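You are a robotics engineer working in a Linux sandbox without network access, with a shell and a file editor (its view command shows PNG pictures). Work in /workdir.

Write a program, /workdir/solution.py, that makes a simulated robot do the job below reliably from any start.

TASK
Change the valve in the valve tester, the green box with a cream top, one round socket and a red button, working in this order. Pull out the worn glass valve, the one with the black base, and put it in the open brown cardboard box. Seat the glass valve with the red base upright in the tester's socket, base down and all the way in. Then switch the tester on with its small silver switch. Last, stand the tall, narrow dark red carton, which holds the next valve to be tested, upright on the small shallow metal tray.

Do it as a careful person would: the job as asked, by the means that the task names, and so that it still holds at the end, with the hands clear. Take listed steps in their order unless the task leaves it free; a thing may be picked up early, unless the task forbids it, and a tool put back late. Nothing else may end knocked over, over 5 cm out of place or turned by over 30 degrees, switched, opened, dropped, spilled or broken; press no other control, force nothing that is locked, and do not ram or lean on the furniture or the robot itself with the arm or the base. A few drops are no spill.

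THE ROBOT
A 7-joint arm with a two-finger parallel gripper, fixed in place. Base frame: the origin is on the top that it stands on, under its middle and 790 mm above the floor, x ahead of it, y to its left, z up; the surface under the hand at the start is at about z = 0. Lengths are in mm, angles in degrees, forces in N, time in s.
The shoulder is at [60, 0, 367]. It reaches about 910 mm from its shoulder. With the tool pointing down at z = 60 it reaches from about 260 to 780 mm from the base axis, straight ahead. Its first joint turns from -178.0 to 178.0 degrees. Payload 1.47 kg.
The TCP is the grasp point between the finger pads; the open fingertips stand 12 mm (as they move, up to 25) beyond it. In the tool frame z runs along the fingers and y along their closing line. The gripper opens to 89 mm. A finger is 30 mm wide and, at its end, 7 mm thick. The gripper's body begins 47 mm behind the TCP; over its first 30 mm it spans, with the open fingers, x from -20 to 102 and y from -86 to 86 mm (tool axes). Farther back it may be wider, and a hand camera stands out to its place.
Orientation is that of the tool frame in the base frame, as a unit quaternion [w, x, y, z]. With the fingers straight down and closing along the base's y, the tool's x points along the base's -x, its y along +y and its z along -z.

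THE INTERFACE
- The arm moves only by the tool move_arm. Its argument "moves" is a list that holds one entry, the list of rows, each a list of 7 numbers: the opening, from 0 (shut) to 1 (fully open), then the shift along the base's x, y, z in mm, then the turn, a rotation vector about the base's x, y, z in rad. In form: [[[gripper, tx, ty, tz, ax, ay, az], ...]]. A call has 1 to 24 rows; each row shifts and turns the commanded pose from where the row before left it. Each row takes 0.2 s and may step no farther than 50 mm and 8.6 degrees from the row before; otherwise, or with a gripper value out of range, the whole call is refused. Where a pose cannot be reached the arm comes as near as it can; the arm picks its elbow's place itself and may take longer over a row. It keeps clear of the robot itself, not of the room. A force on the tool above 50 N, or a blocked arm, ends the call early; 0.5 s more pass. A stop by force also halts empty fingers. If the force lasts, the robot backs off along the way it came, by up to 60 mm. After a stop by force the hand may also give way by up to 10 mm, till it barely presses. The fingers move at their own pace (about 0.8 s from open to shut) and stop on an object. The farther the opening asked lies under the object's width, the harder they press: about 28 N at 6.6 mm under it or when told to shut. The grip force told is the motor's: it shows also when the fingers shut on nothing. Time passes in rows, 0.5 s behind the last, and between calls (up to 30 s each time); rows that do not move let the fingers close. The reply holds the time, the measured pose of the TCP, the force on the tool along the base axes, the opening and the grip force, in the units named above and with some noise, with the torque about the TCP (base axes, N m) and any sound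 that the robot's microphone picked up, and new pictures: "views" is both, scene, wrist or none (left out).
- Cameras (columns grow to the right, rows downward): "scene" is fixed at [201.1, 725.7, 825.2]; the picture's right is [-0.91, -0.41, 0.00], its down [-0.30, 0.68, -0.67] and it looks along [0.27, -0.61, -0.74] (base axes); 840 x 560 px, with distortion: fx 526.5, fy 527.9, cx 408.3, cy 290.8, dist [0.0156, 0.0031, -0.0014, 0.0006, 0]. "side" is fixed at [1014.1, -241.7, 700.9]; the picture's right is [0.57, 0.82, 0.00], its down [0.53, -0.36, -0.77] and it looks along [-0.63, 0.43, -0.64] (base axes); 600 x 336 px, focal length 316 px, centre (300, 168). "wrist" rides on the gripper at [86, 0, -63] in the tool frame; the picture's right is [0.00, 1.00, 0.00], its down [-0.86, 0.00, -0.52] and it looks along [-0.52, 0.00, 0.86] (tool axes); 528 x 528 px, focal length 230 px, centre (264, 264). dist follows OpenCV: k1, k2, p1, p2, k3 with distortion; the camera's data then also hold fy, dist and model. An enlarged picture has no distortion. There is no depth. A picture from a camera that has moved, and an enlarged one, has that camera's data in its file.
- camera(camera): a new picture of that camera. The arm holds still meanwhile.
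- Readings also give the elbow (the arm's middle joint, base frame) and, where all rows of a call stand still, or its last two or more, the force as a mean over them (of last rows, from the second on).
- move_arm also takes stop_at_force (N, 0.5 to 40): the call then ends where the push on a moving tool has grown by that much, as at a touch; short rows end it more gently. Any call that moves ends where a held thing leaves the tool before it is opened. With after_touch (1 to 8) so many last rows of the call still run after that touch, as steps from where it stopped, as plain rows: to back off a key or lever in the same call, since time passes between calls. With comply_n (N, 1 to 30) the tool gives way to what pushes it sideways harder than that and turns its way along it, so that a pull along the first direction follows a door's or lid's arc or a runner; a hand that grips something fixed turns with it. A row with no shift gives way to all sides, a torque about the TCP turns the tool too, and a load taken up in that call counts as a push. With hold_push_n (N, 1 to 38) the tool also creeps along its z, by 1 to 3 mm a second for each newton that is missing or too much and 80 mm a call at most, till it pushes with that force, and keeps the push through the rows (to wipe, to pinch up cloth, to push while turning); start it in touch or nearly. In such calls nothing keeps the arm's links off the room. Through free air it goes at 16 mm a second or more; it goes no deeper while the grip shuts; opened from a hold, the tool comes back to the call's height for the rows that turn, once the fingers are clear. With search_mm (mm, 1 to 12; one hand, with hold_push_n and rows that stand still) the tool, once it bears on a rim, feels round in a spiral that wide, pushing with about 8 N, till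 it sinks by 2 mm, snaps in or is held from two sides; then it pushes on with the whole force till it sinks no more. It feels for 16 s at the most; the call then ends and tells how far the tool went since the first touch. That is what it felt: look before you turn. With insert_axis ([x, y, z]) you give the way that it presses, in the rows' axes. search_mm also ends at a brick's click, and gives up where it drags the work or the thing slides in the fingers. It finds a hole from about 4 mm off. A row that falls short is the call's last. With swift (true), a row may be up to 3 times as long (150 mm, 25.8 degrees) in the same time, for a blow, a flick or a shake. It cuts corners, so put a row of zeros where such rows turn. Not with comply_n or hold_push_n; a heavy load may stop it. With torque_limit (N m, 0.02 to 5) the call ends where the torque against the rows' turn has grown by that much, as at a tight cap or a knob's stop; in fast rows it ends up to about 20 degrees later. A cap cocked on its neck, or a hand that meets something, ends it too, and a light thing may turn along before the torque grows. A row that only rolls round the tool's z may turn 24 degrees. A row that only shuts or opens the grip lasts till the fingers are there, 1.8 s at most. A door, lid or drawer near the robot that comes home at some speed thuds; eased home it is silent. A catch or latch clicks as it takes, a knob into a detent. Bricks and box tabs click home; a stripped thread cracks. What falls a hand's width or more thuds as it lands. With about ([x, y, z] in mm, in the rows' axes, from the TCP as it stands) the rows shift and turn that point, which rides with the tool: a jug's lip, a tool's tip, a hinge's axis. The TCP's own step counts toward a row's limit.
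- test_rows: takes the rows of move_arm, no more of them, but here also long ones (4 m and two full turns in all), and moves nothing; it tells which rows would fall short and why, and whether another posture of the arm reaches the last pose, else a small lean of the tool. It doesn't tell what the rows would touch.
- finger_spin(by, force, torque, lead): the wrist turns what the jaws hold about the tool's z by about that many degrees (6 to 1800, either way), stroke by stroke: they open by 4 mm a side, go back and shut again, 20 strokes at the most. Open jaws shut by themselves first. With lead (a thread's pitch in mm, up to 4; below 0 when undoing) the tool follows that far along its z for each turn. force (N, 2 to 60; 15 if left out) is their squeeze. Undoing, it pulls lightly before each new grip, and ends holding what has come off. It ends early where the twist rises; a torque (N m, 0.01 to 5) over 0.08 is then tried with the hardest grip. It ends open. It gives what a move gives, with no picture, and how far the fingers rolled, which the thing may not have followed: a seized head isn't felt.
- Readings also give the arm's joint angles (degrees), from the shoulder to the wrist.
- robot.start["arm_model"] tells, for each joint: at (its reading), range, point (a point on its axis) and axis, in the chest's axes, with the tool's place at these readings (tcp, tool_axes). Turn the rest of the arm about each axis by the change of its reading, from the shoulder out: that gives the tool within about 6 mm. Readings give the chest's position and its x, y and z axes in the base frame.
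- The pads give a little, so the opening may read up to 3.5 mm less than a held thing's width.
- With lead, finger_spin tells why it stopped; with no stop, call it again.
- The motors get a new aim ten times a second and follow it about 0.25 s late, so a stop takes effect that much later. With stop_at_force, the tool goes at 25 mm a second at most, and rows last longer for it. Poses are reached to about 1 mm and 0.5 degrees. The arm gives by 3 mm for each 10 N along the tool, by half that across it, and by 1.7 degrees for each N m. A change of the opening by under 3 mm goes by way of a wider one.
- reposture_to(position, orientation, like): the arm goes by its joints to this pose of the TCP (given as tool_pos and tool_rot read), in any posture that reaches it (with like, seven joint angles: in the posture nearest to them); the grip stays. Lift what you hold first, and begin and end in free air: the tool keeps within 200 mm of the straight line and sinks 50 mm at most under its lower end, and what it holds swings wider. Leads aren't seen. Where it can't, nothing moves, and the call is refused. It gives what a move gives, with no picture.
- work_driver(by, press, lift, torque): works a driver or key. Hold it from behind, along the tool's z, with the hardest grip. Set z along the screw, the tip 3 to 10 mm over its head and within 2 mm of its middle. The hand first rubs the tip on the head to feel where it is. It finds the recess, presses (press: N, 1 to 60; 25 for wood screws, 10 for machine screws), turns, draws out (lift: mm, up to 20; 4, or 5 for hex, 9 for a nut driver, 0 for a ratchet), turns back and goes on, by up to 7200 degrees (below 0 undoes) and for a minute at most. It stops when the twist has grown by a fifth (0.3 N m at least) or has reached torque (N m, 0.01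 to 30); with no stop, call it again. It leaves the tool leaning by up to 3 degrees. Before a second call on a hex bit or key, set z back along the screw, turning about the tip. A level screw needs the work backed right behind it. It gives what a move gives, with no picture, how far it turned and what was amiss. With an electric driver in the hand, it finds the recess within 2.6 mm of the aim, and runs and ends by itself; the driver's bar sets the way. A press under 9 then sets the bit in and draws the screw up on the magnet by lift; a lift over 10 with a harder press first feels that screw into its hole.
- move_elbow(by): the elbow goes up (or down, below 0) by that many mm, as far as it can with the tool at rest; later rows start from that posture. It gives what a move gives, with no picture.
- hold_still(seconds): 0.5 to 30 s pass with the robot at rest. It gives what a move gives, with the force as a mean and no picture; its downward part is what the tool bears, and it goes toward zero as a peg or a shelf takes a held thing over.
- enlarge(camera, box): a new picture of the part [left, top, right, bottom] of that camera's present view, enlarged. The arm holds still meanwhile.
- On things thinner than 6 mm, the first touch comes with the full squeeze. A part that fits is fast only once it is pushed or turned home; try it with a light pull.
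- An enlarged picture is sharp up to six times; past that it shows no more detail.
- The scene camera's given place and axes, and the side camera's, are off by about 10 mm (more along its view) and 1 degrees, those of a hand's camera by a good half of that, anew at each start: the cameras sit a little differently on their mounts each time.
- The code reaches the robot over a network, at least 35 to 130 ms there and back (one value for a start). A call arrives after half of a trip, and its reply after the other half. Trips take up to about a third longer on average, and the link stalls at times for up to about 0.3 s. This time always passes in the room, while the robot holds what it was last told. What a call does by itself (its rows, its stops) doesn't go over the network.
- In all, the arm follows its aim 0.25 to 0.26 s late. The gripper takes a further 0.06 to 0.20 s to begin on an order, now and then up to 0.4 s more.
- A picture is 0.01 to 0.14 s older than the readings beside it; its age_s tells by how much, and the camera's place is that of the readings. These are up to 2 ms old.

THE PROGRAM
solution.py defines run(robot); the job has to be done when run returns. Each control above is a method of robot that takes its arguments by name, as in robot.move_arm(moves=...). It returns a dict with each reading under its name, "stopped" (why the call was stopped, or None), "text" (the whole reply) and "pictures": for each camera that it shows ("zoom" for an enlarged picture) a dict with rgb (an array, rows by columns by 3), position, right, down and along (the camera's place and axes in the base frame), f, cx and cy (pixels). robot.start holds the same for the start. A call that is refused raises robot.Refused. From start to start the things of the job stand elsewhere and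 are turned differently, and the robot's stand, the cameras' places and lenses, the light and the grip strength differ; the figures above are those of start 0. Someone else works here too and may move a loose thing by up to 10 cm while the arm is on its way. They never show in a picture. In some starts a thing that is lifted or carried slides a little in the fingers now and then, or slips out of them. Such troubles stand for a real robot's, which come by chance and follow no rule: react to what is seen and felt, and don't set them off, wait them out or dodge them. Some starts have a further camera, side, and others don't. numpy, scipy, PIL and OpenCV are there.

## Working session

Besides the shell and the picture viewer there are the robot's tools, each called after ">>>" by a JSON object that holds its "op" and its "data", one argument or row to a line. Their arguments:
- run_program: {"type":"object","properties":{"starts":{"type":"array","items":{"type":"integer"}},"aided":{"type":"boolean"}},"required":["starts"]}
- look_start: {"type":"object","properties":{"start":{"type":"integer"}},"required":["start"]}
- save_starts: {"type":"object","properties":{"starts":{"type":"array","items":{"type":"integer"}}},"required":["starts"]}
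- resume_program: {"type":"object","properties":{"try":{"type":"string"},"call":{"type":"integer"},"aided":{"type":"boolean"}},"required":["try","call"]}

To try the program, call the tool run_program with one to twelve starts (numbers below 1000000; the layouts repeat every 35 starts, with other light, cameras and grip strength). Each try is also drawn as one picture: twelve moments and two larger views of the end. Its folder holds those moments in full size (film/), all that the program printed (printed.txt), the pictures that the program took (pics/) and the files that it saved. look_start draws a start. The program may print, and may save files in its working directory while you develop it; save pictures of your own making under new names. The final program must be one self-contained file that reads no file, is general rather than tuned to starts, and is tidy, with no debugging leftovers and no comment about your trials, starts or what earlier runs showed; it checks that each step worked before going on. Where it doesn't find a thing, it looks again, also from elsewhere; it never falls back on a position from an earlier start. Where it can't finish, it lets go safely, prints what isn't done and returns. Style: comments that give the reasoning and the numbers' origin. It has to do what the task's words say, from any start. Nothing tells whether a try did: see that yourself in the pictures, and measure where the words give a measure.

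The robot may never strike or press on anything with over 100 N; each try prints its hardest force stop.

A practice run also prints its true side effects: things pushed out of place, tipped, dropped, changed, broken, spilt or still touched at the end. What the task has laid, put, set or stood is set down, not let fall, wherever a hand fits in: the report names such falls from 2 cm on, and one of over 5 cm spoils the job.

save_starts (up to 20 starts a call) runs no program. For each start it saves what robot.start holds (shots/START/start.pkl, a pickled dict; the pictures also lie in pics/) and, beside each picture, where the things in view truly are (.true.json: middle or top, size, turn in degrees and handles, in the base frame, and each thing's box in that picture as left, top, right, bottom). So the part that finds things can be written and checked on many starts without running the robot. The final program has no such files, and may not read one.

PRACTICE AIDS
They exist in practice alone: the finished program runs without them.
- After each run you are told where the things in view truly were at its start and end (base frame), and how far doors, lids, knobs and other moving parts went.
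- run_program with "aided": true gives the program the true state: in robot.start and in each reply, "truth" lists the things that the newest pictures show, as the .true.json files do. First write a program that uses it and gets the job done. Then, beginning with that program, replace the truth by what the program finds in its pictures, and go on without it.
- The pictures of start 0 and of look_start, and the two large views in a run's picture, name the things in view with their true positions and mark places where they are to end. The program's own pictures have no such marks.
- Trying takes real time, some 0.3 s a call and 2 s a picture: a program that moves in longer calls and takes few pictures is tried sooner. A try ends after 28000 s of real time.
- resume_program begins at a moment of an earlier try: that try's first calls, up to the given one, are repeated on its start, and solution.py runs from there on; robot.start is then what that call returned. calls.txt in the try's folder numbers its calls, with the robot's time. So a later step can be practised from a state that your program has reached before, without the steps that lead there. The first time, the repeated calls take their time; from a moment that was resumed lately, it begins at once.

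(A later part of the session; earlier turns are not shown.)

```bash
cd /workdir; ls; wc -l src/*.py; cat build.sh; ls runs | tail -20
```

```text
__pycache__
build.sh
dev
pics
runs
shots
solution.py
src
start0
tmp
  379 src/a_motion.py
  163 src/b_vision.py
  184 src/c_looks.py
  529 src/d_things.py
  419 src/e_job.py
 1674 total
#!/bin/bash
# usage: build.sh [dev [hookfile]]
cd /workdir
cat src/a_*.py src/b_*.py src/c_*.py src/d_*.py src/e_*.py > solution.py
if [ "$1" = dev ]; then cat dev/tail.py >> solution.py; [ -n "$2" ] && cat "$2" >> solution.py; fi
python3 -m py_compile solution.py && python3 -m pyflakes solution.py 2>/dev/null; wc -l solution.py
025_start229
026_start212
026_start217
026_start222
026_start245
026_start248
026_start251
026_start256
026_start261
027_start256
028_start256
029_start256
030_start222
030_start246
030_start249
030_start253
030_start256
030_start259
030_start263
030_start264
```

```bash
cd /workdir; cat src/e_job.py
```

```text
# ---------------------------------------------------------------- the job

class Job:
    """The steps of the job. Touches are felt at 4 N: well over the force's noise of 1 N, and harmless to glass."""

    HOVER = 70.0  # mm above a grip: the fingertips are then 20 mm over the thing's top
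    OVERHEAD = 185.0  # at this height a held thing, up to 77 mm under the TCP, clears the box and the carton
    # The sweep over the bench, as (radius, heading, height) about the arm's first axis. Its poses lie 100 mm over
    # the tallest things of a workbench and short of the lamp, and some 80 mm apart, which suits stereo.
    SWEEP = [(380, -6, 350), (380, 6, 350), (380, 18, 350), (380, 30, 350), (380, 42, 350), (380, 54, 350),
             (490, 56, 340), (610, 52, 320), (600, 40, 320), (490, 42, 340), (490, 29, 340), (490, 16, 340)]
    # Places (radius, heading) whose surroundings, 200 mm each way, together cover the bench within reach.
    SEARCH = [(620, 5), (430, 15), (620, 25), (430, 45), (740, 47)]

    def __init__(self, robot):
        self.robot = robot
        self.arm = Arm(robot)
        self.mount = Mount(self.arm)
        self.linkage = Linkage(robot.start)
        self.room = Room(self.linkage)
        self.things = self.room.things
        self.last_known = {}
        self.slipped = False  # whether the thing of the present step has just fallen from the fingers

    # ---- moving

    def spheres(self):
        hand = hand_spheres(self.arm.width)
        return np.concatenate([hand, self.arm.held.spheres()]) if self.arm.held else hand

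    def station(self, number, spin=0.0):
        """A pose of the sweep. At a pitch of 25 the camera looks about straight down."""
        return np.append(self.linkage.around(*self.SWEEP[number]), [self.SWEEP[number][1] + spin, 25])

    def travel(self, pose):
        """Goes there by a roomy way, at 225 mm a second or, with a load, at 175."""
        arm = self.arm
        # A flipped wrist leaves the last joint some 40 degrees to turn. Within that, a load is spared the detour.
        if arm.flipped and not (arm.held and abs(pose[3] - arm.pose[3]) < 30):
            arm.move(*self.room.route(arm.pose, self.station(0), self.spheres()))
            arm.unwind(self.station(0))
        arm.move(*self.room.route(arm.pose, pose, self.spheres()), step=35 if arm.held else 45)

    def back_off(self):
        """Straight up, over the things of the job, and takes stock of what the fingers hold."""
        arm = self.arm
        if arm.held and arm.width < arm.held.width / 2:
            self.last_known[type(arm.held)] = arm.held.out_of(arm.place, arm.axes)
            arm.held, self.slipped = None, True
            self.robot.hold_still(seconds=2)  # for it to come to rest
        if arm.pose[2] < self.OVERHEAD:
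            arm.follow([raised(arm.pose, self.OVERHEAD - arm.pose[2])], step=20)
        if not arm.held and arm.opening < FULL_OPENING:
            arm.grip(FULL_OPENING)

    def vantage(self, target, offset, spin):
        """A roomy pose from which the camera, standing at this offset from over the target, has it in view; or None."""
        over = target + offset
        heading = self.linkage.heading(over) + spin
        # At a pitch of 20, what is straight under the camera shows just clear of the fingers; it is some 280 mm up.
        aimed = min(55, 20 + np.degrees(np.arctan2(-offset @ compass(heading), 280)))
        poses, costs = [], []
        for z in (175, 200, 240, 290):
            for lean in (-15, 0, 15):
                for more in (0, -20, 20):
                    pose = np.array([0, 0, z, heading + more, aimed + lean])
                    poses.append(shifted(pose, (over - tool_axes(pose) @ self.mount.place) * [1, 1, 0]))
                    costs.append(abs(z - 200) / 25 + abs(lean) / 8 + abs(more) / 10)
        return self.room.choose(np.array(poses), np.array(costs), self.spheres())[1]

    # ---- looking

    def look(self, thing=None):
        """A picture from where the hand is, enlarged round the thing if that is small."""
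        arm = self.arm
        if thing and thing.small:
            arm.rest()
            whole = View(self.mount.first_picture, arm, self.mount)
            pixels, side = whole.project(thing.at(thing.edges(whole)[0])), len(whole.rgb)
            margin = 20 * whole.focal / np.linalg.norm(thing.foot - whole.place)
            size = int(np.clip(np.ptp(pixels, axis=0).max() + 2 * margin, side / 6, side))
            left, top = np.clip((pixels.min(0) + pixels.max(0) - size) / 2, 0, side - size).astype(int).tolist()
            picture = self.robot.enlarge(camera="wrist", box=[left, top, left + size, top + size])["pictures"]["zoom"]
        else:
            picture = arm.rest(views="wrist")["pictures"]["wrist"]
        view = View(picture, arm, self.mount)
        if arm.held and type(thing) is not type(arm.held):
            view.hidden.append(arm.held.at(arm.held.corners(5)))
        return view

    def look_at(self, target, offsets=(0 * UP,), spins=(0,)):
        """Pictures of the target from these offsets and with these turns of the hand, as far as the arm gets there."""
        views = []
        for offset in offsets:
            for spin in spins:
                pose = self.vantage(target, offset, spin)
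                if pose is not None:
                    self.travel(pose)
                    views.append(self.look())
        return views

    def survey(self, attempt):
        """Maps the bench, calibrates the camera on the tester's panel and finds the things of the job."""
        poses = [self.station(number, 15 * attempt) for number in range(len(self.SWEEP))]
        if attempt == 0:
            self.arm.unwind(poses[0])
        elif Lamp in self.things:
            self.travel(poses[0])
        views = []
        for pose in poses:
            self.arm.move(pose, step=45)
            views.append(self.look())
        # Most of the ground in view is bare bench, which is grey: its tint is the camera's colour cast.
        swept = GROUND[40:130:2, 80:190:2]
        self.mount.bench_tint += np.nanmedian([sample(tint(view), view.project(swept)) for view in views], (0, 1, 2))
        area = GROUND[0, 0, :2], GROUND[-1, -1, :2]
        spot, _ = next(Plan(views, None, *area).best(Tester.score, Tester.yaws))
        tester = Tester([*spot[:2], 0], turn_z(spot[2])).calibrated(views)
        self.things[Lamp] = Lamp(tester.foot, tester.axes)
        self.room.set_fixtures(relief(views))
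        # Only pictures with the hand turned tell a sideways error of the camera's seat from one of the panel's place.
        tester = tester.calibrated(views + self.look_at(tester.foot, spins=(70, 0, -70)))
        plan = Plan(views, relief(views), *area)
        self.room.set_fixtures(plan.heights)
        self.room.note(tester)
        for kind in (Box, Tray, Carton, RedValve, WornValve):
            self.recognise(kind, plan)
        return True

    def recognise(self, kind, plan):
        """Finds a thing in these pictures and takes it into the room. Only one that was lost can have fallen."""
        thing, last = kind.find(plan), self.last_known.get(kind)
        # Where the map has had something all along, a faint outline is more likely that of a look-alike.
        if thing and last and np.percentile(self.room.heights[thing.covers(GROUND, 0)], 75) > 10:
            thing = thing if thing.fitted(plan.open_views(thing))[1] > 0.65 else None
        if not thing and Tester in self.things and (kind is WornValve or (kind is RedValve and last)):
            thing = kind.find_on(self.things[Tester], plan.heights)
            # At a new place, that may be a stray peak of the relief unless the valve's outline shows there too.
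            if thing and last and np.linalg.norm(thing.middle - last.middle) > 10:
                thing = thing if thing.fitted(plan.views)[1] > 0.4 else None
        if not thing and last and issubclass(kind, Item):
            thing = kind.find_fallen(plan, self.room)
        if thing and thing.upright:
            self.room.note(thing)
        elif thing:
            self.things[kind] = thing
        return thing

    def need(self, kind):
        """The thing; if it is lost, it is looked for where it was last and then all over the bench, twice over."""
        if kind in self.things:
            return self.things[kind]
        last = self.last_known.get(kind)
        places = [self.linkage.around(*place) for place in self.SEARCH]
        if last:
            places = [last.middle] + sorted(places, key=lambda place: np.linalg.norm(place - last.middle))
        for spin in (0, 25):
            for place in places:
                # Five pictures some 80 mm apart, from the nearest stretch that the camera can stand over.
                radius, frame = np.linalg.norm((place - self.linkage.shoulder)[:2]), turn_z(self.linkage.heading(place))
                offsets = np.array([(-30, 0, 0), (-30, 80, 0), (-100, 45, 0), (-100, -45, 0), (-30, -80, 0)], float)
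                offsets[:, 0] += np.clip(radius, 420, 800) - radius + spin
                views = self.look_at(place, offsets @ frame.T, [spin])
                if len(views) < 3:
                    continue
                thing = self.recognise(kind, Plan(views, relief(views), place[:2] - 200, place[:2] + 200))
                if kind is Carton and thing and not thing.upright:
                    # Its flanks show how it is rolled and which end is its top; only then does it count as found.
                    self.forget(kind)
                    aside = 130 * compass(bearing(thing.axes[:, 2]) + 90)
                    views += self.look_at(thing.middle, (-aside, aside))
                    thing = self.things[kind] = thing.fitted(views, kind.fallen_play)[0].righted(views)
                if thing:
                    # Dark clutter can pass for the worn valve, so off the tester that needs a close look as well.
                    distinct = kind is not WornValve or thing.foot[2] >= Tester.floor
                    thing.vouched = distinct and bool(last) and np.linalg.norm(thing.middle - last.middle) < 6
                    return thing
        raise Missing(f"the {kind.name} isn't found")

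    def forget(self, kind):
        """Takes a thing out of the room, keeping only where to look for it first."""
        self.last_known[kind] = self.things.pop(kind)
        return self.last_known[kind]

    def confirm(self, kind):
        """Looks whether a thing is still where it was seen; gives the small shift by which its place was off."""
        believed = self.things[kind]
        seen, share = believed.fitted([self.look(believed)])
        if share < kind.sure:
            if believed.vouched:
                return np.zeros(3)
            self.forget(kind)
            raise Trouble(f"the {kind.name} is no longer where it was")
        self.things[kind], seen.vouched = seen, believed.vouched
        if seen.apart(believed) > 7:  # more than a plan has room for
            raise Trouble(f"the {kind.name} has shifted")
        return seen.foot - believed.foot

    def check_grip(self):
        """Looks at the held thing, which may have slid down in the fingers or swung about the line they close on."""
        arm = self.arm
        believed = arm.held.out_of(arm.place, arm.axes)
        view = self.look(believed)
        fits = []
        for slide in (0, 8, -8, 16, -16, 24):
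            for swing in (0, -10, 10):
                guess = arm.held.out_of(arm.place - slide * UP, arm.axes @ turn([0, swing, 0]))
                fits.append(guess.fitted([view], (10, 2, 10, 0, 10, 0), arm.axes))
        seen, share = max(fits, key=lambda fit: fit[1])
        # One picture tells the distance to about 2 mm, so within twice that the place known from the grip is kept.
        if share > seen.sure and seen.apart(believed) > 4.5:
            arm.held = seen.into(arm.place, arm.axes)

    # ---- taking and putting

    def plan_put(self, held, place):
        """(cost, pose) of the best pose that stands a thing, held in this way, on the place."""
        up = held.axes[:, 2]
        spots = np.repeat(place.spots(), len(SPINS), 0)
        spins = np.resize(SPINS, len(spots))
        poses = np.column_stack([spots[:, :3], self.linkage.heading(spots[:, :3]) + spins,
                                 np.degrees(np.arctan2(up[0], -up[2])) + spots[:, 3]])
        axes = tool_axes(poses)
        poses[:, :2] -= axes[:, :2] @ held.middle
        poses[:, 2] -= (axes[:, 2] @ held.at(held.corners()).T).min(1)
        costs = spots[:, 4] + np.abs(spins) / 40 + place.askew(axes @ held.axes)
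        return self.room.choose(poses, costs, hand_spheres(held.width + 20), place.hover, type(held))

    def plan_take(self, thing, place):
        """(cost, pose) of the grip that is best for taking the thing and for setting it down together."""
        best = (np.inf, None)
        for poses, costs in thing.grips(self.linkage.heading(thing.foot)):
            if costs.min() < best[0]:
                cost, pose = self.room.choose(poses, costs, hand_spheres(thing.opening), self.HOVER, type(thing))
                if cost < best[0]:
                    cost += self.plan_put(thing.gripped(pose[:3], tool_axes(pose)), place)[0]
                if cost < best[0]:
                    best = cost, pose
        return best

    def take(self, kind, pose):
        """Grips the thing and lifts it, after a look from above and, if it stands free, one between the fingers."""
        arm = self.arm
        # A valve in the socket is where the socket is, and the panel is much the plainer to see.
        seated, opening = self.things[Tester].holds(self.things[kind]), self.things[kind].opening
        self.travel(raised(pose, self.HOVER))
        pose = shifted(pose, self.confirm(Tester if seated else kind))
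        arm.grip(opening)
        arm.move(raised(pose, self.HOVER))
        arm.trim()
        arm.move(pose, step=10, stop_at_force=4)
        if kind is not WornValve and not seated and self.things[kind].upright:
            arm.move(shifted(pose, self.confirm(kind)), step=10)
        arm.trim()
        arm.grip(0)
        arm.rest()
        thing = self.forget(kind)
        if abs(arm.width - kind.width) > 5:  # the pads give by up to 3.5
            arm.grip(opening)
            raise Trouble(f"the fingers didn't get the {kind.name}")
        arm.held = thing.gripped(arm.place, arm.axes)
        arm.move(raised(arm.pose, self.HOVER), step=12)

    def lower(self, pose, place):
        """Lowers the held thing till it touches; tells whether that was on the place's floor."""
        arm = self.arm
        touched = arm.follow([raised(pose, place.rim + 8)], step=10, stop_at_force=4)
        if not touched:
            arm.trim()
            touched = arm.follow([raised(pose, -20)], step=10, stop_at_force=4)
        arm.rest()
        return touched and arm.place[2] - pose[2] < place.leeway

    def put(self, place):
        """Sets the held thing down and checks on it; tells whether it went down there."""
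        arm, kind = self.arm, type(self.arm.held)

        def hover(nudge):
            pose = self.plan_put(arm.held, place)[1]
            if pose is None:
                raise Trouble(f"the hand has no room at the {place.name}")
            pose = shifted(pose, turn_z(pose[3]) @ [*nudge, 0])
            self.travel(raised(pose, place.hover))
            return pose

        pose = hover((0, 0))
        # With the hand leaning far, the camera sees the held thing end on, and the small tray is hidden behind it.
        leaning = abs(pose[4]) > 47
        if type(place) in ((Box, Tester) if leaning else (Box, Tester, Tray)):
            self.confirm(type(place))
            place = self.things[type(place)]
        # If it meets a rim, it has either just slid or the aim is off by more than the socket's play of 2.5 mm.
        for nudge in ((0, 0), (0, 0), (3, 0), (-3, 0), (0, 3), (0, -3), (6, 0), (-6, 0)):
            if kind is not WornValve and not leaning and arm.held.out_of(arm.place, arm.axes).axes[2, 2] > 0.8:
                self.check_grip()
            pose = hover(nudge)
            if self.lower(pose, place):
                break
            arm.move(raised(pose, place.hover), step=20)
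        else:
            return False
        self.things[kind] = arm.held.out_of(pose[:3], tool_axes(pose))
        arm.held = None
        arm.grip(kind.width + 20)
        arm.move(raised(pose, place.hover), step=20)
        if type(place) is Bench:
            self.forget(kind)
        elif type(place) is not Box:
            self.confirm(kind)
        elif not (place.is_filled(self.look()) or any(map(place.is_filled, self.look_at(place.foot)))):
            self.forget(kind)
            raise Trouble(f"the {kind.name} doesn't show in the box")
        return True

    def bring(self, kind, goal):
        """One try at getting a thing to its place; tells whether it is there.

        A thing that no one grip can both take and put, as is likely if it lies, first goes to a free spot of the bench.
        """
        self.need(Tester)  # every way has to keep clear of it
        arm, place = self.arm, self.need(goal)
        if not arm.held:
            thing = self.need(kind)
            pose, slipped, self.slipped = self.plan_take(thing, place)[1], self.slipped, False
            # What has merely fallen into its place is set down anew, if the hand can get at it.
            if place.holds(thing) and (pose is None or not slipped):
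                return True
            if pose is None:
                place = Bench(self.room, thing)
                pose = self.plan_take(thing, place)[1]
            if pose is None:
                self.forget(kind)
                raise Trouble(f"the hand has no room to take the {kind.name}")
            self.take(kind, pose)
        elif self.plan_put(arm.held, place)[1] is None:
            place = Bench(self.room, self.last_known[kind])
        if not self.put(place):
            # It can't be sitting in the fingers as it seems to, so it is set aside and taken anew.
            self.put(Bench(self.room, self.last_known[kind]))
        return kind in self.things and self.things[goal].holds(self.things[kind])

    # ---- the switch

    def switch_on(self, attempt):
        """Tips the lever toward the back with the flat of the shut fingers; tells whether the display is lit."""
        arm, tester = self.arm, self.need(Tester)
        back, heading = tester.axes[:, 1], self.linkage.heading(tester.foot)
        # The fingertips start 32 mm in front of the pivot and half way up the lever, which is about 20 mm long:
        # lower they would meet its collar, and higher they would ride up onto its end.
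        tips = tester.at(Tester.SWITCH + [0, -32, 10.5])
        poses = np.array([[*tips, heading + wrap(tester.yaw + side - heading), pitch]
                          for side in (180, 0) for pitch in (15, 5, 20)])
        poses[:, :3] -= fingertip(0) * tool_axes(poses)[..., 2]
        costs = np.abs(poses[:, 3] - heading) / 40 + np.abs(poses[:, 4] - 15) / 5
        pose = self.room.choose(poses, costs, hand_spheres(0), self.HOVER, Tester)[1]
        if pose is None:
            raise Trouble("the hand has no room at the switch")
        self.travel(raised(pose, self.HOVER))
        pose = shifted(pose, self.confirm(Tester))
        arm.grip(0)
        arm.move(pose, step=10, stop_at_force=4)
        arm.trim()
        # The lever takes a few newtons and snaps over with a click. The push ends there and eases off slowly,
        # since a lever that is pressed into its stop and let go at once can spring back.
        for reach in range(14, 29 + 2 * attempt, 2):
            stopped = arm.follow([shifted(pose, reach * back)], step=3, stop_at_force=10)
            if stopped or "click" in str(arm.reply.get("heard")):
                break
        arm.move(shifted(arm.pose, -6 * back), step=1)
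        arm.move(raised(pose, self.HOVER), step=15)
        arm.grip(FULL_OPENING)
        return any(tester.is_on(view) for view in self.look_at(tester.at(Tester.DISPLAY.mean(0))))

    # ---- the whole

    def finish(self, attempt):
        """Parks the hand, empty and high. What it still holds is set on a free spot, or failing that where it is."""
        arm = self.arm
        if arm.held and attempt < 2:
            self.put(Bench(self.room, self.last_known[type(arm.held)]))
        elif arm.held:
            arm.follow([raised(arm.pose, 20 - arm.pose[2])], step=10, stop_at_force=4)
            width, arm.held = arm.held.width, None
            arm.grip(width + 20)
        self.back_off()
        if Tester in self.things and not arm.held:
            self.travel(min(map(self.station, range(len(self.SWEEP))), key=lambda pose: distance(pose, arm.pose)))
        return not arm.held

    def persist(self, step, attempts):
        """Tries a step till it tells that it has worked."""
        for attempt in range(attempts):
            try:
                if attempt:
                    self.back_off()
                if step(attempt):
                    return True
            except Missing as missing:
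                print("Giving up:", missing)
                break
            except Exception as trouble:  # a refused call or a fit that breaks down is met like any other trouble
                print("Trying again:", trouble)
                self.room.mishaps.append(self.arm.pose)
        return False


def run(robot):
    job = Job(robot)
    steps = [("finding the valve tester", job.survey, 3),
             ("putting the worn valve in the box", lambda attempt: job.bring(WornValve, Box), 14),
             ("seating the new valve", lambda attempt: job.bring(RedValve, Tester), 14),
             ("switching the tester on", job.switch_on, 5),
             ("standing the carton on the tray", lambda attempt: job.bring(Carton, Tray), 14)]
    while steps and job.persist(*steps[0][1:]):
        steps.pop(0)
    job.persist(job.finish, 4)
    print("Not done: " + "; ".join(step[0] for step in steps) if steps else "All steps are done.")
```

```bash
cd /workdir; cat dev/after.sh; dev/after.sh 030_start246 70 170; cat runs/030_start246/printed.txt
```

```text
#!/bin/bash
# trace from the first trouble on
sed -n '/PRINT/,$p' /workdir/runs/$1/trace.txt | grep -v back_off | sed 's/the force on the tool changed by as much as was asked; the commanded pos[^[]*/F /; s/  */ /g' | cut -c1-${3:-170} | head -${2:-60}
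PRINT Trying again: the cardboard box has shifted
 fit 0.98 Box[431.5 481.9 0. ] y116 t0 err[ 1.5 2.9 -0. ] tt0
[48-48 t124 c0.1] confirm(Box) -> [5.4 2.8 0. ] 
 STOP 51 stopped in row 12: the force on the tool changed by as much as was asked; the commanded po [432.5, 504.3, 59.9] [-0.3, 0.4, 0.7] 28.1
[50-52 t133 c0.0] lower([433.7 502.1 60.3 53.3 9.8], Box[431.5 481.9 0. ] y116 t0) -> True [-1.2 2. -0.4] gap 25
[47-55 t137 c0.6] put(Box[426.1 479.1 0. ] y116 t0) -> True 
[56-55 t137 c0.4] plan_take(RedValve[321.7 343. 0. ] y0 t0, Tester[735.8 -14.4 0. ] y-135 t0) -> (6.00, [321.7 343. 62. 52.6 10. ]) 
 fit 0.92 RedValve[322.1 342.1 0. ] y0 t0 err[ 0.1 0.1 -0.5] tt0
[57-58 t140 c0.1] confirm(RedValve) -> [ 0.4 -0.9 0. ] 
 fit 0.98 RedValve[321.7 341.9 0. ] y0 t0 err[-0.3 -0.1 -0.5] tt0
[63-64 t147 c0.1] confirm(RedValve) -> [-0.4 -0.2 0. ] 
[56-69 t153 c0.3] take(RedValve, [321.7 343. 62. 52.6 10. ]) -> None 
 SOUND 71 ['heard: thud']
PRINT Trying again: the valve with the red base slipped out of the fingers
 fit 0.67 RedValve[469.4 48.8 15.5] y0 t90 err[ 0.5 0.3 -10.5] tt74
 fit 0.67 RedValve[468.3 46.1 14.6] y95 t70 err[3.9 0.2 2.4] tt74
 fit 0.74 RedValve[469.5 45.4 14.6] y86 t70 err[-1.1 -0.6 2.4] tt74
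 fit 0.43 RedValve[465.8 46.6 42.3] y-83 t110 err[2.2 0.8 2.4] tt74
[81-80 t176 c4.2] recognise(RedValve, Plan) -> RedValve[469.5 45.4 14.6] y86 t70 err[-1.1 -0.6 2.4] tt74 
[81-80 t176 c0.2] plan_take(RedValve[469.5 45.4 14.6] y86 t70, Tester[735.8 -14.4 0. ] y-135 t0) -> (73.57, [467.5 16.3 45.8 -93.8 0. ]) 
 fit 0.53 RedValve[469.4 45.3 14.6] y86 t70 err[-0.9 -0.7 2.4] tt74
[82-83 t187 c0.1] confirm(RedValve) -> [-0.1 -0.1 0. ] 
[81-95 t202 c0.2] take(RedValve, [467.5 16.3 45.8 -93.8 0. ]) -> None 
 fit 0.38 Tester[737.2 -13.2 0. ] y-134 t0 err[2. 0.8 1. ] ttNone
[97-97 t212 c0.1] confirm(Tester) -> ! 
[96-97 t212 c3.6] put(Tester[735.8 -14.4 0. ] y-135 t0) -> ! 
PRINT Trying again: the valve tester is no longer where it was
 fit 0.97 Tester[736. -14.2 0. ] y-135 t0 err[ 0.4 -0. 1. ] ttNone
 fit 0.32 Tester[727.8 15.6 0. ] y-45 t0 err[34.6 65. 1. ] ttNone
[109-108 t226 c5.1] recognise(Tester, Plan) -> Tester[736. -14.2 0. ] y-135 t0 err[ 0.4 -0. 1. ] ttNone 
 fit 0.55 Tester[737.3 -13.3 0. ] y-134 t0 err[2.2 0.8 1. ] ttNone
[110-110 t240 c0.1] confirm(Tester) -> [1.3 0.8 0. ] 
 STOP 115 stopped in row 4: F [714.5, -51.3, 104.2] [-1.2, 0.6, -0.3] 30.0
[112-116 t248 c0.0] lower([714.8 -50.7 101.5 -4.4 69.9], Tester[737.3 -13.3 0. ] y-134 t0) -> True [-0.2 -0.1 2.6] gap 2
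 fit 0.84 RedValve[733.2 -51.9 64. ] y176 t0 err[ 1.2 0.1 -0.5] tt0
[119-120 t252 c0.1] confirm(RedValve) -> [-0.9 0.4 0. ] 
[109-120 t252 c0.3] put(Tester[736. -14.2 0. ] y-135 t0) -> True 
 fit 0.94 Tester[735.4 -14. 0. ] y-135 t0 err[-0.3 0.2 1. ] ttNone
[122-122 t258 c0.1] confirm(Tester) -> [-1.9 -0.7 0. ] 
 SOUND 128 ['heard: click']
 display 0.33
[121-133 t276 c2.7] switch_on(0) -> True 
[134-133 t276 c0.2] plan_take(Carton[593.7 221.4 0. ] y31 t0, Tray[690. 161. 0.] y138 t0) -> (1.54, [593.7 221.4 67. 31. 10. ]) 
 fit 0.78 Carton[593.4 221.8 0. ] y30 t0 err[ 0.4 0.8 -0.5] tt0
[135-135 t279 c0.1] confirm(Carton) -> [-0.3 0.5 0. ] 
 fit 0.93 Carton[593. 221.2 0. ] y31 t0 err[-0. 0.2 -0.5] tt0
[140-140 t287 c0.1] confirm(Carton) -> [-0.4 -0.6 0. ] 
[134-144 t291 c0.3] take(Carton, [593.7 221.4 67. 31. 10. ]) -> None 
 fit 0.92 Tray[690.5 160.6 0. ] y138 t0 err[-0.5 -0.4 -0. ] tt0
[146-146 t294 c0.1] confirm(Tray) -> [ 0.5 -0.4 0. ] 
 grip first 0.81 best 0.85 Carton[686. 160. 93.7] y-136 t0 err[-1. -0.1 -0.8] tt0
[147-147 t295 c1.8] check_grip() -> None Carton[686.9 160.4 94.6] y-136 t0 err[0.1 0.5 0.1] tt0
 STOP 153 stopped in row 3: F [689.5, 161.2, 70.1] [0.8, -0.4, 1.7] 38.1
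[149-154 t307 c0.0] lower([690.5 160.6 70.1 44.3 9.8], Tray[690.5 160.6 0. ] y138 t0) -> True [-0.9 0.5 0. ] gap 29
 fit 0.79 Carton[689.9 160.8 2. ] y-136 t0 err[-0.1 -0.2 -0.5] tt0
[157-157 t311 c0.1] confirm(Carton) -> [-0.6 0.2 0. ] 
[145-157 t311 c2.2] put(Tray[690. 161. 0.] y138 t0) -> True 
PRINT All steps are done.
real 886 clock 315
Trying again: the cardboard box has shifted
Trying again: the valve with the red base slipped out of the fingers
Trying again: the valve tester is no longer where it was
All steps are done.
```

```bash
cd /workdir; cat src/a_motion.py
```

```text
"""Changes the valve in the valve tester, switches the tester on and stands the next valve's carton on the tray.

Everything is found with the hand camera. A sweep over the bench gives a relief map (stereo from the arm's own
motion) and the things of the job, which are fitted to the pictures as shapes of known size. Grips, places and ways
are chosen for the room that they leave the hand. Each thing is looked at again just before it is needed, set down
by touch and checked; whatever has moved, slid or fallen is looked for and the step is taken up again.

Lengths are in mm and angles in degrees. A pose is (x, y, z, yaw, pitch) of the TCP: the fingers always close along
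a level line, yaw is the side on which the camera stands, and pitch leans the fingertips toward that side.
The hand's figures come from the robot's description. The things' sizes and tints are measures of the parts
themselves; their places are always taken from the pictures.
"""
import cv2
import numpy as np
from scipy import ndimage
from scipy.optimize import least_squares
from scipy.sparse.csgraph import dijkstra
from scipy.spatial.transform import Rotation

UP = np.array([0.0, 0.0, 1.0])
FULL_OPENING = 89.0
# The relief map covers the bench as far as the arm reaches, in cells about as fine as stereo is sure.
CELL = 5.0
GROUND = np.stack(np.mgrid[100:1001:CELL, -400:901:CELL, 0:1], -1)[:, :, 0]


class Trouble(Exception):
    """A step went wrong in a way that a fresh look and another try may mend."""


class Missing(Exception):
    """A thing isn't found anywhere on the bench."""


# ---------------------------------------------------------------- geometry

def unit(v):
    return v / np.maximum(np.linalg.norm(v, axis=-1, keepdims=True), 1e-9)


def wrap(degrees, period=360.0):
    return (degrees + period / 2) % period - period / 2


def compass(degrees):
    return np.array([np.cos(np.radians(degrees)), np.sin(np.radians(degrees)), 0.0])


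def bearing(v):
    return np.degrees(np.arctan2(v[..., 1], v[..., 0]))


def turn_z(degrees):
    return np.column_stack([compass(degrees), compass(degrees + 90), UP])


def turn(degrees):
    """The matrix of a rotation vector."""
    return Rotation.from_rotvec(np.radians(degrees)).as_matrix()


def tool_axes(poses):
    yaw, pitch = np.radians(poses[..., 3]), np.radians(poses[..., 4])
    cy, sy, cp, sp = np.cos(yaw), np.sin(yaw), np.cos(pitch), np.sin(pitch)
    return np.stack([np.stack([cy * cp, sy, cy * sp], -1),
                     np.stack([sy * cp, -cy, sy * sp], -1),
                     np.stack([sp, 0 * sp, -cp], -1)], -2)


def shifted(pose, by):
    return pose + np.append(by, [0, 0])


def raised(pose, by):
    return shifted(pose, by * UP)


def distance(a, b):
    """Between poses; a degree moves the hand's far parts by about 2 mm."""
    return np.linalg.norm((a - b) * [1, 1, 1, 2, 2], axis=-1)


def between(corners, step, swing):
    """Poses along a chain of poses, at most `step` mm and `swing` degrees apart."""
    out = []
    for a, b in zip(corners, corners[1:]):
        d = b - a
        count = int(np.ceil(max(np.linalg.norm(d[:3]) / step, np.hypot(*d[3:]) / swing, 1e-9)))
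        out += [a + d * (i + 1) / count for i in range(count)]
    return np.array(out)


# ---------------------------------------------------------------- the arm and the room it needs

def fingertip(opening):
    """How far the fingertips stand beyond the TCP: they swing on an arc, from 12 mm when open to 25 when shut."""
    return 25.0 - 13.0 * (opening / FULL_OPENING) ** 3


def hand_spheres(opening):
    """Spheres (x, y, z, radius; tool axes) that fill the camera, the wrist, the gripper's body and the fingers."""
    half, tip = opening / 2, fingertip(opening)
    spheres = [(92, 0, -74, 24), (68, 0, -105, 16)]
    spheres += [(-42, y, z, 16) for y in (-7, 7) for z in (-91, -109)]
    spheres += [(0, 0, z, 46) for z in (-165, -205, -250)]
    for y in (-30, 0, 30):
        spheres += [(0, y, -68, 23), (0, y, -98, 31), (0, 0.6 * y, -128, 38)]
    for side in (-1, 1):
        spheres += [(x, side * (half + 4), tip - back, 4.5) for x in (-11, 0, 11) for back in (4, 18)]
        for x in (-7, 7):
            spheres += [(x, side * (half + 12), tip - 34, 10), (x, side * (half + 20), tip - 52, 14)]
        spheres.append((0, side * (0.75 * half + 36), -62, 18))
    return np.array(spheres, float)


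class Linkage:
    """The arm's proportions, from its model: tells which poses it takes with the elbow up, and where its links lie."""

    def __init__(self, start):
        model = start["arm_model"]
        point, axis = np.array(model["point"]), np.array(model["axis"])
        self.shoulder = np.array(start["chest position"]) + point[1]
        self.upper = np.linalg.norm(point[3] - point[1])
        self.fore = np.linalg.norm(point[5] - point[3])
        self.kink = np.arccos(abs(unit(point[5] - point[3]) @ axis[4]))
        # The last joint's axis passes the wrist's hinge at a distance.
        to_tcp = np.array(model["tcp"]) - point[5]
        self.hand = abs(to_tcp @ axis[6])
        self.offset = np.sqrt(to_tcp @ to_tcp - self.hand ** 2)

    def heading(self, places):
        return bearing(places - self.shoulder)

    def around(self, radius, heading, z=0.0):
        return self.shoulder * [1, 1, 0] + radius * compass(heading) + z * UP

    def solve(self, poses):
        """Which poses lie well within the joints' ranges, and for each some points along the forearm's two sides."""
        axes = tool_axes(poses)
        x, z = axes[..., 0], axes[..., 2]
        knuckle = poses[:, :3] - self.hand * z
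        forearm = unit((knuckle - self.shoulder) * [1, 1, 0])
        ahead = unit(forearm - z * np.sum(forearm * z, 1, keepdims=True))
        sideways = np.cross(z, ahead)
        # The wrist's place and the forearm's direction depend on each other; a few rounds settle both.
        for _ in range(8):
            bent, leaning = (np.sum(forearm * way, 1, keepdims=True) for way in (ahead, sideways))
            leaning -= np.clip(leaning, -0.1, 0.1)  # the elbow takes up a lean of 6 degrees by swinging a little
            across = unit((np.abs(bent) + 0.05) * ahead + np.sign(bent) * leaning * sideways)
            wrist = knuckle - self.offset * across
            span = wrist - self.shoulder
            out, reach = unit(span * [1, 1, 0]), np.linalg.norm(span, axis=1)
            cosine = (reach ** 2 + self.fore ** 2 - self.upper ** 2) / (2 * reach * self.fore)
            slope = np.arcsin(span[:, 2] / reach) - np.arccos(np.clip(cosine, -1, 1)) - self.kink
            forearm = out * np.cos(slope)[:, None] + UP * np.sin(slope)[:, None]
        hinge = np.cross(across, z)
        twist = np.degrees(np.arccos(np.clip(np.sum(hinge * np.cross(UP, out), 1), -1, 1)))
        bend = np.degrees(np.arctan2(np.sum(forearm * across, 1), np.sum(forearm * z, 1)))
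        roll = np.degrees(np.arccos(np.clip(np.sum(across * x, 1), -1, 1)))
        # Near a straight wrist, a sideways lean would spin the forearm; well bent back, the wrist may twist far.
        easy = ((reach < self.upper + self.fore - 6) & (reach > 200) & (bend > -78) & (roll < 155)
                & (twist < np.where(bend < -30, 110, 50)))
        links = [wrist + side * 42 * hinge - back * forearm for side in (-1, 1) for back in (0, 70, 140, 210)]
        return easy, np.stack(links, 1)


class Room:
    """What the arm must keep off: the known things by their shapes, and all else by the relief map."""

    AMPLE = 20.0  # mm; well over the errors of the map and of the arm together
    ROOMY = 25.0  # the same on the way, where rows cut corners by a few millimetres

    def __init__(self, linkage):
        self.linkage = linkage
        self.things = {}
        self.mishaps = []  # poses at which something went wrong
        self.random = np.random.default_rng(0)
        self.set_fixtures(np.zeros(GROUND.shape[:2]))

    def set_fixtures(self, heights):
        """Tables the distance to the relief, from the distances sideways on each level."""
        levels = np.arange(0, 340, CELL, dtype=np.float32)
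        aside = [cv2.distanceTransform(np.uint8(heights < z), cv2.DIST_L2, cv2.DIST_MASK_PRECISE) for z in levels]
        squares = (np.minimum(aside, 200) * CELL) ** 2
        self.field = np.sqrt(np.dstack([(squares + (levels[:, None, None] - z) ** 2).min(0) for z in levels]))
        self.heights = heights

    def note(self, thing):
        """Keeps a thing's true shape and takes its blurred image out of the map.

        Stereo widens everything by about 10 mm a side, so what is then left beside it under three cells wide is
        more of that image.
        """
        self.things[type(thing)] = thing
        heights = np.where(thing.covers(GROUND, 11), 0, self.heights)
        self.set_fixtures(np.where(thing.covers(GROUND, 30), ndimage.grey_opening(heights, 3), heights))

    def gap(self, points, ignore=None):
        cells = np.moveaxis((points - GROUND[0, 0]) / CELL, -1, 0)
        gap = np.minimum(points[..., 2], 3 + ndimage.map_coordinates(self.field, cells, order=1, mode="nearest"))
        for kind, thing in self.things.items():
            for centre, axes, size in thing.blocks() if kind is not ignore else ():
                out = np.abs((points - centre) @ axes) - np.asarray(size) / 2
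                gap = np.minimum(gap, np.linalg.norm(np.maximum(out, 0), axis=-1) + np.minimum(out.max(-1), 0))
        return gap

    def clearance(self, poses, spheres, ignore=None):
        """The least gap round the hand and the forearm (50 mm thick) at each pose; far below 0 if out of reach."""
        easy, links = self.linkage.solve(poses)
        result = np.full(len(poses), -1000.0)
        for some in np.split(np.flatnonzero(easy), range(500, easy.sum(), 500)) if easy.any() else ():
            centres = poses[some, None, :3] + spheres[:, :3] @ tool_axes(poses[some]).transpose(0, 2, 1)
            result[some] = np.minimum((self.gap(centres, ignore) - spheres[:, 3]).min(1),
                                      self.gap(links[some], ignore).min(1) - 50)
        return result

    def choose(self, poses, costs, spheres, rise=0.0, ignore=None):
        """(cost, pose) of the best pose that is clear up to `rise` above it. Halving an ample gap costs about 10."""
        best = (np.inf, None)
        for mishap in self.mishaps:
            # The next try there is made with the hand turned, so it neither sees nor meets just the same again.
            costs = costs + 8 * (np.abs(poses - mishap)[:, [0, 1, 3]] < 25).all(1)
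        order = np.argsort(costs, kind="stable")
        for batch in np.array_split(order, len(order) // 200 + 1):
            if not len(batch) or costs[batch[0]] >= best[0]:
                break
            gaps = np.min([self.clearance(raised(poses[batch], up), spheres, ignore)
                           for up in np.linspace(0, rise, int(rise / 30) + 1)], 0)
            total = costs[batch] + np.where(gaps > 1.5, 14 * np.log(self.AMPLE / np.clip(gaps, 1, self.AMPLE)), np.inf)
            if total.min() < best[0]:
                best = total.min(), poses[batch[total.argmin()]]
        return best

    def route(self, a, b, spheres):
        """The corners of a roomy way from a to b: straight, or up and over, or else through a roadmap.

        Low ways come first, so that whatever slips out of the fingers has least far to fall.
        """
        ends = np.maximum(self.clearance(np.array([a, b]), spheres), 4) - 2
        lifts = [[raised(end, max(0, z - end[2])) for end in (a, b)] for z in (0, 150, 175, 200, 240)]
        for lift in lifts:
            poses = between([a, *lift, b], 15, 6)
            # No way is roomier than its ends, but it has to widen away from them.
            near_ends = np.minimum(ends[0] + distance(poses, a) / 8, ends[1] + distance(poses, b) / 8)
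            if (self.clearance(poses, spheres) >= np.minimum(self.ROOMY, near_ends)).all():
                return [*lift, b]
        # Poses strewn round the straight way, each turned like one of its ends or plainly along the arm.
        count, draw = 900, self.random
        nodes = a + (b - a) * np.clip(draw.uniform(-0.3, 1.3, (count, 3)), 0, 1)[:, [0, 0, 0, 1, 2]]
        nodes[:, :2] += draw.normal(0, 1, (count, 2)) * draw.uniform(10, 130, (count, 1))
        nodes[:, 2] = draw.uniform(min(a[2], b[2]), 330, count)
        nodes[::3, 3] = self.linkage.heading(nodes[::3, :3])
        nodes[::4, 4] = 10
        nodes = np.concatenate([np.concatenate(lifts[1:]), nodes[self.clearance(nodes, spheres) > 8]])
        nodes = np.concatenate([[a], nodes, [b]])
        nearest = np.argsort(distance(nodes[:, None], nodes), 1)[:, 1:]
        # Each is linked to its 9 nearest; the two ends, which lie in tight spots, to 60.
        degrees = [60] + [9] * (len(nodes) - 2) + [60]
        pairs = {tuple(sorted((i, j))) for i, row in enumerate(nearest) for j in row[:degrees[i]]}
        nodes = self.cheapest(nodes, sorted(pairs), spheres)
        return list(self.cheapest(nodes, list(zip(*np.triu_indices(len(nodes), 1))), spheres)[1:])

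    def cheapest(self, nodes, pairs, spheres):
        """The best chain from the first node to the last along these links. Narrow stretches count many times over."""
        links = [between(nodes[list(pair)], 15, 6) for pair in pairs]
        poses = np.concatenate(links)
        gaps = self.clearance(poses, spheres)
        # The hand may leave wherever it has come to stand.
        gaps = np.where(distance(poses, nodes[0]) < 35, np.maximum(gaps, 2), gaps)
        weights = np.where(gaps > 1, (self.ROOMY / np.clip(gaps, 1, self.ROOMY)) ** 3, np.inf)
        tolls = np.full((len(nodes),) * 2, np.inf)
        for (i, j), part in zip(pairs, np.split(weights, np.cumsum([len(link) for link in links]))):
            tolls[i, j] = 10 + (distance(nodes[i], nodes[j]) + 1) * part.mean()
        _, before = dijkstra(tolls, directed=False, indices=len(nodes) - 1, return_predecessors=True)
        if before[0] < 0:
            self.mishaps.append(nodes[-1])
            raise Trouble("there is no clear way for the arm")
        chain = [0]
        while before[chain[-1]] >= 0:
            chain.append(before[chain[-1]])
        return nodes[chain]


class Arm:
    """Turns poses into the robot's relative rows. `pose` is where the tool is meant to be, `place` where it is."""

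    def __init__(self, robot):
        self.robot = robot
        self.opening = FULL_OPENING
        self.held = None  # the thing in the fingers, in the tool's axes
        self.read(robot.start)
        self.adopt_reading()

    def read(self, reply):
        self.reply = reply
        w, x, y, z = reply["tool_rot"]
        self.place = np.array(reply["tool_pos"], float)
        self.axes = Rotation.from_quat([x, y, z, w]).as_matrix()
        self.width = max(reply["width"], 0.0)

    def adopt_reading(self, near_yaw=0.0):
        x, y, z = self.axes.T
        yaw = near_yaw + wrap(bearing(y) + 90 - near_yaw)
        self.pose = np.append(self.place, [yaw, np.degrees(np.arctan2(x[2], -z[2]))])
        self.aim_axes = self.axes

    def send(self, rows, **options):
        rows = [[self.opening / FULL_OPENING] + [float(v) for v in row] for row in rows]
        self.read(self.robot.move_arm(moves=[rows], **options))
        # A row that is out of reach ends the call too, though that doesn't count as a stop.
        stopped, short = self.reply["stopped"] or "", "out of reach" in self.reply["text"]
        if stopped or short:
            self.adopt_reading(self.pose[3])
        if self.held and self.width < self.held.width / 2:
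            raise Trouble(f"the {self.held.name} slipped out of the fingers")
        if short or "blocked" in stopped:
            raise Trouble("the arm can't reach a pose on its way" if short else "the arm has met something")
        return self.reply

    def follow(self, corners, step=40.0, **options):
        """Goes through these poses in rows of at most `step` mm; tells whether it was stopped on the way."""
        poses = between([self.pose] + list(corners), step, 7.5)  # a row may turn by 8.6, and a call has 24 rows
        for first in range(0, len(poses), 24):
            rows = []
            for pose in poses[first:first + 24]:
                axes = tool_axes(pose)
                rows.append([*(pose - self.pose)[:3], *Rotation.from_matrix(axes @ self.aim_axes.T).as_rotvec()])
                self.pose, self.aim_axes = pose, axes
            if self.send(rows, **options)["stopped"]:
                return True
        return False

    def move(self, *corners, **options):
        """A move that is to touch nothing."""
        if self.follow(corners, **options):
            reason = self.reply["stopped"]
            self.rest()
            raise Trouble(reason)

    def rest(self, **options):
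        return self.send([[0] * 6] * 2, **options)

    def trim(self):
        """Takes out the few millimetres by which a long move ends off its aim, down to what the arm can hold."""
        for _ in range(3):
            error = self.pose[:3] - self.place
            twist = Rotation.from_matrix(self.aim_axes @ self.axes.T).as_rotvec()
            if np.linalg.norm(error[:2]) < 0.6 and abs(error[2]) < 1.5:
                break
            if np.linalg.norm(error) > 20 or np.linalg.norm(twist) > 0.12:
                self.adopt_reading(self.pose[3])
                raise Trouble("the arm falls short of its aim")
            self.send([[*error, *twist], [0] * 6])

    def grip(self, opening):
        self.opening = opening
        self.send([[0] * 6])

    @property
    def flipped(self):
        """Passing a straight shoulder or wrist, a link may spin half round; planned poses twist one by 110 at most."""
        return max(abs(self.reply["joint angles"][joint]) for joint in (2, 4)) > 115

    def unwind(self, pose):
        """Goes by the joints to a pose over the bench, in the plain posture (elbow up) that Linkage reckons with."""
        # With the elbow up and the last joint at its middle (a rolling row may turn by 24), the way there is short.
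        if self.flipped:
            self.read(self.robot.move_elbow(by=300))
        roll = self.reply["joint angles"][6]
        count = int(abs(roll) / 22) + 1
        rows = np.tile([0, 0, 0, *self.axes[:, 2]], (count, 1)) * np.radians(roll / count)
        self.send(-rows)
        x, y, z, w = Rotation.from_matrix(tool_axes(pose)).as_quat()
        try:
            self.read(self.robot.reposture_to(position=pose[:3].tolist(), orientation=[w, x, y, z],
                                              like=[pose[3], -25, 0, 135, 0, 45, 0]))
        except self.robot.Refused:
            self.send(rows)  # the present posture serves too, if with less room
        self.adopt_reading(pose[3])
```

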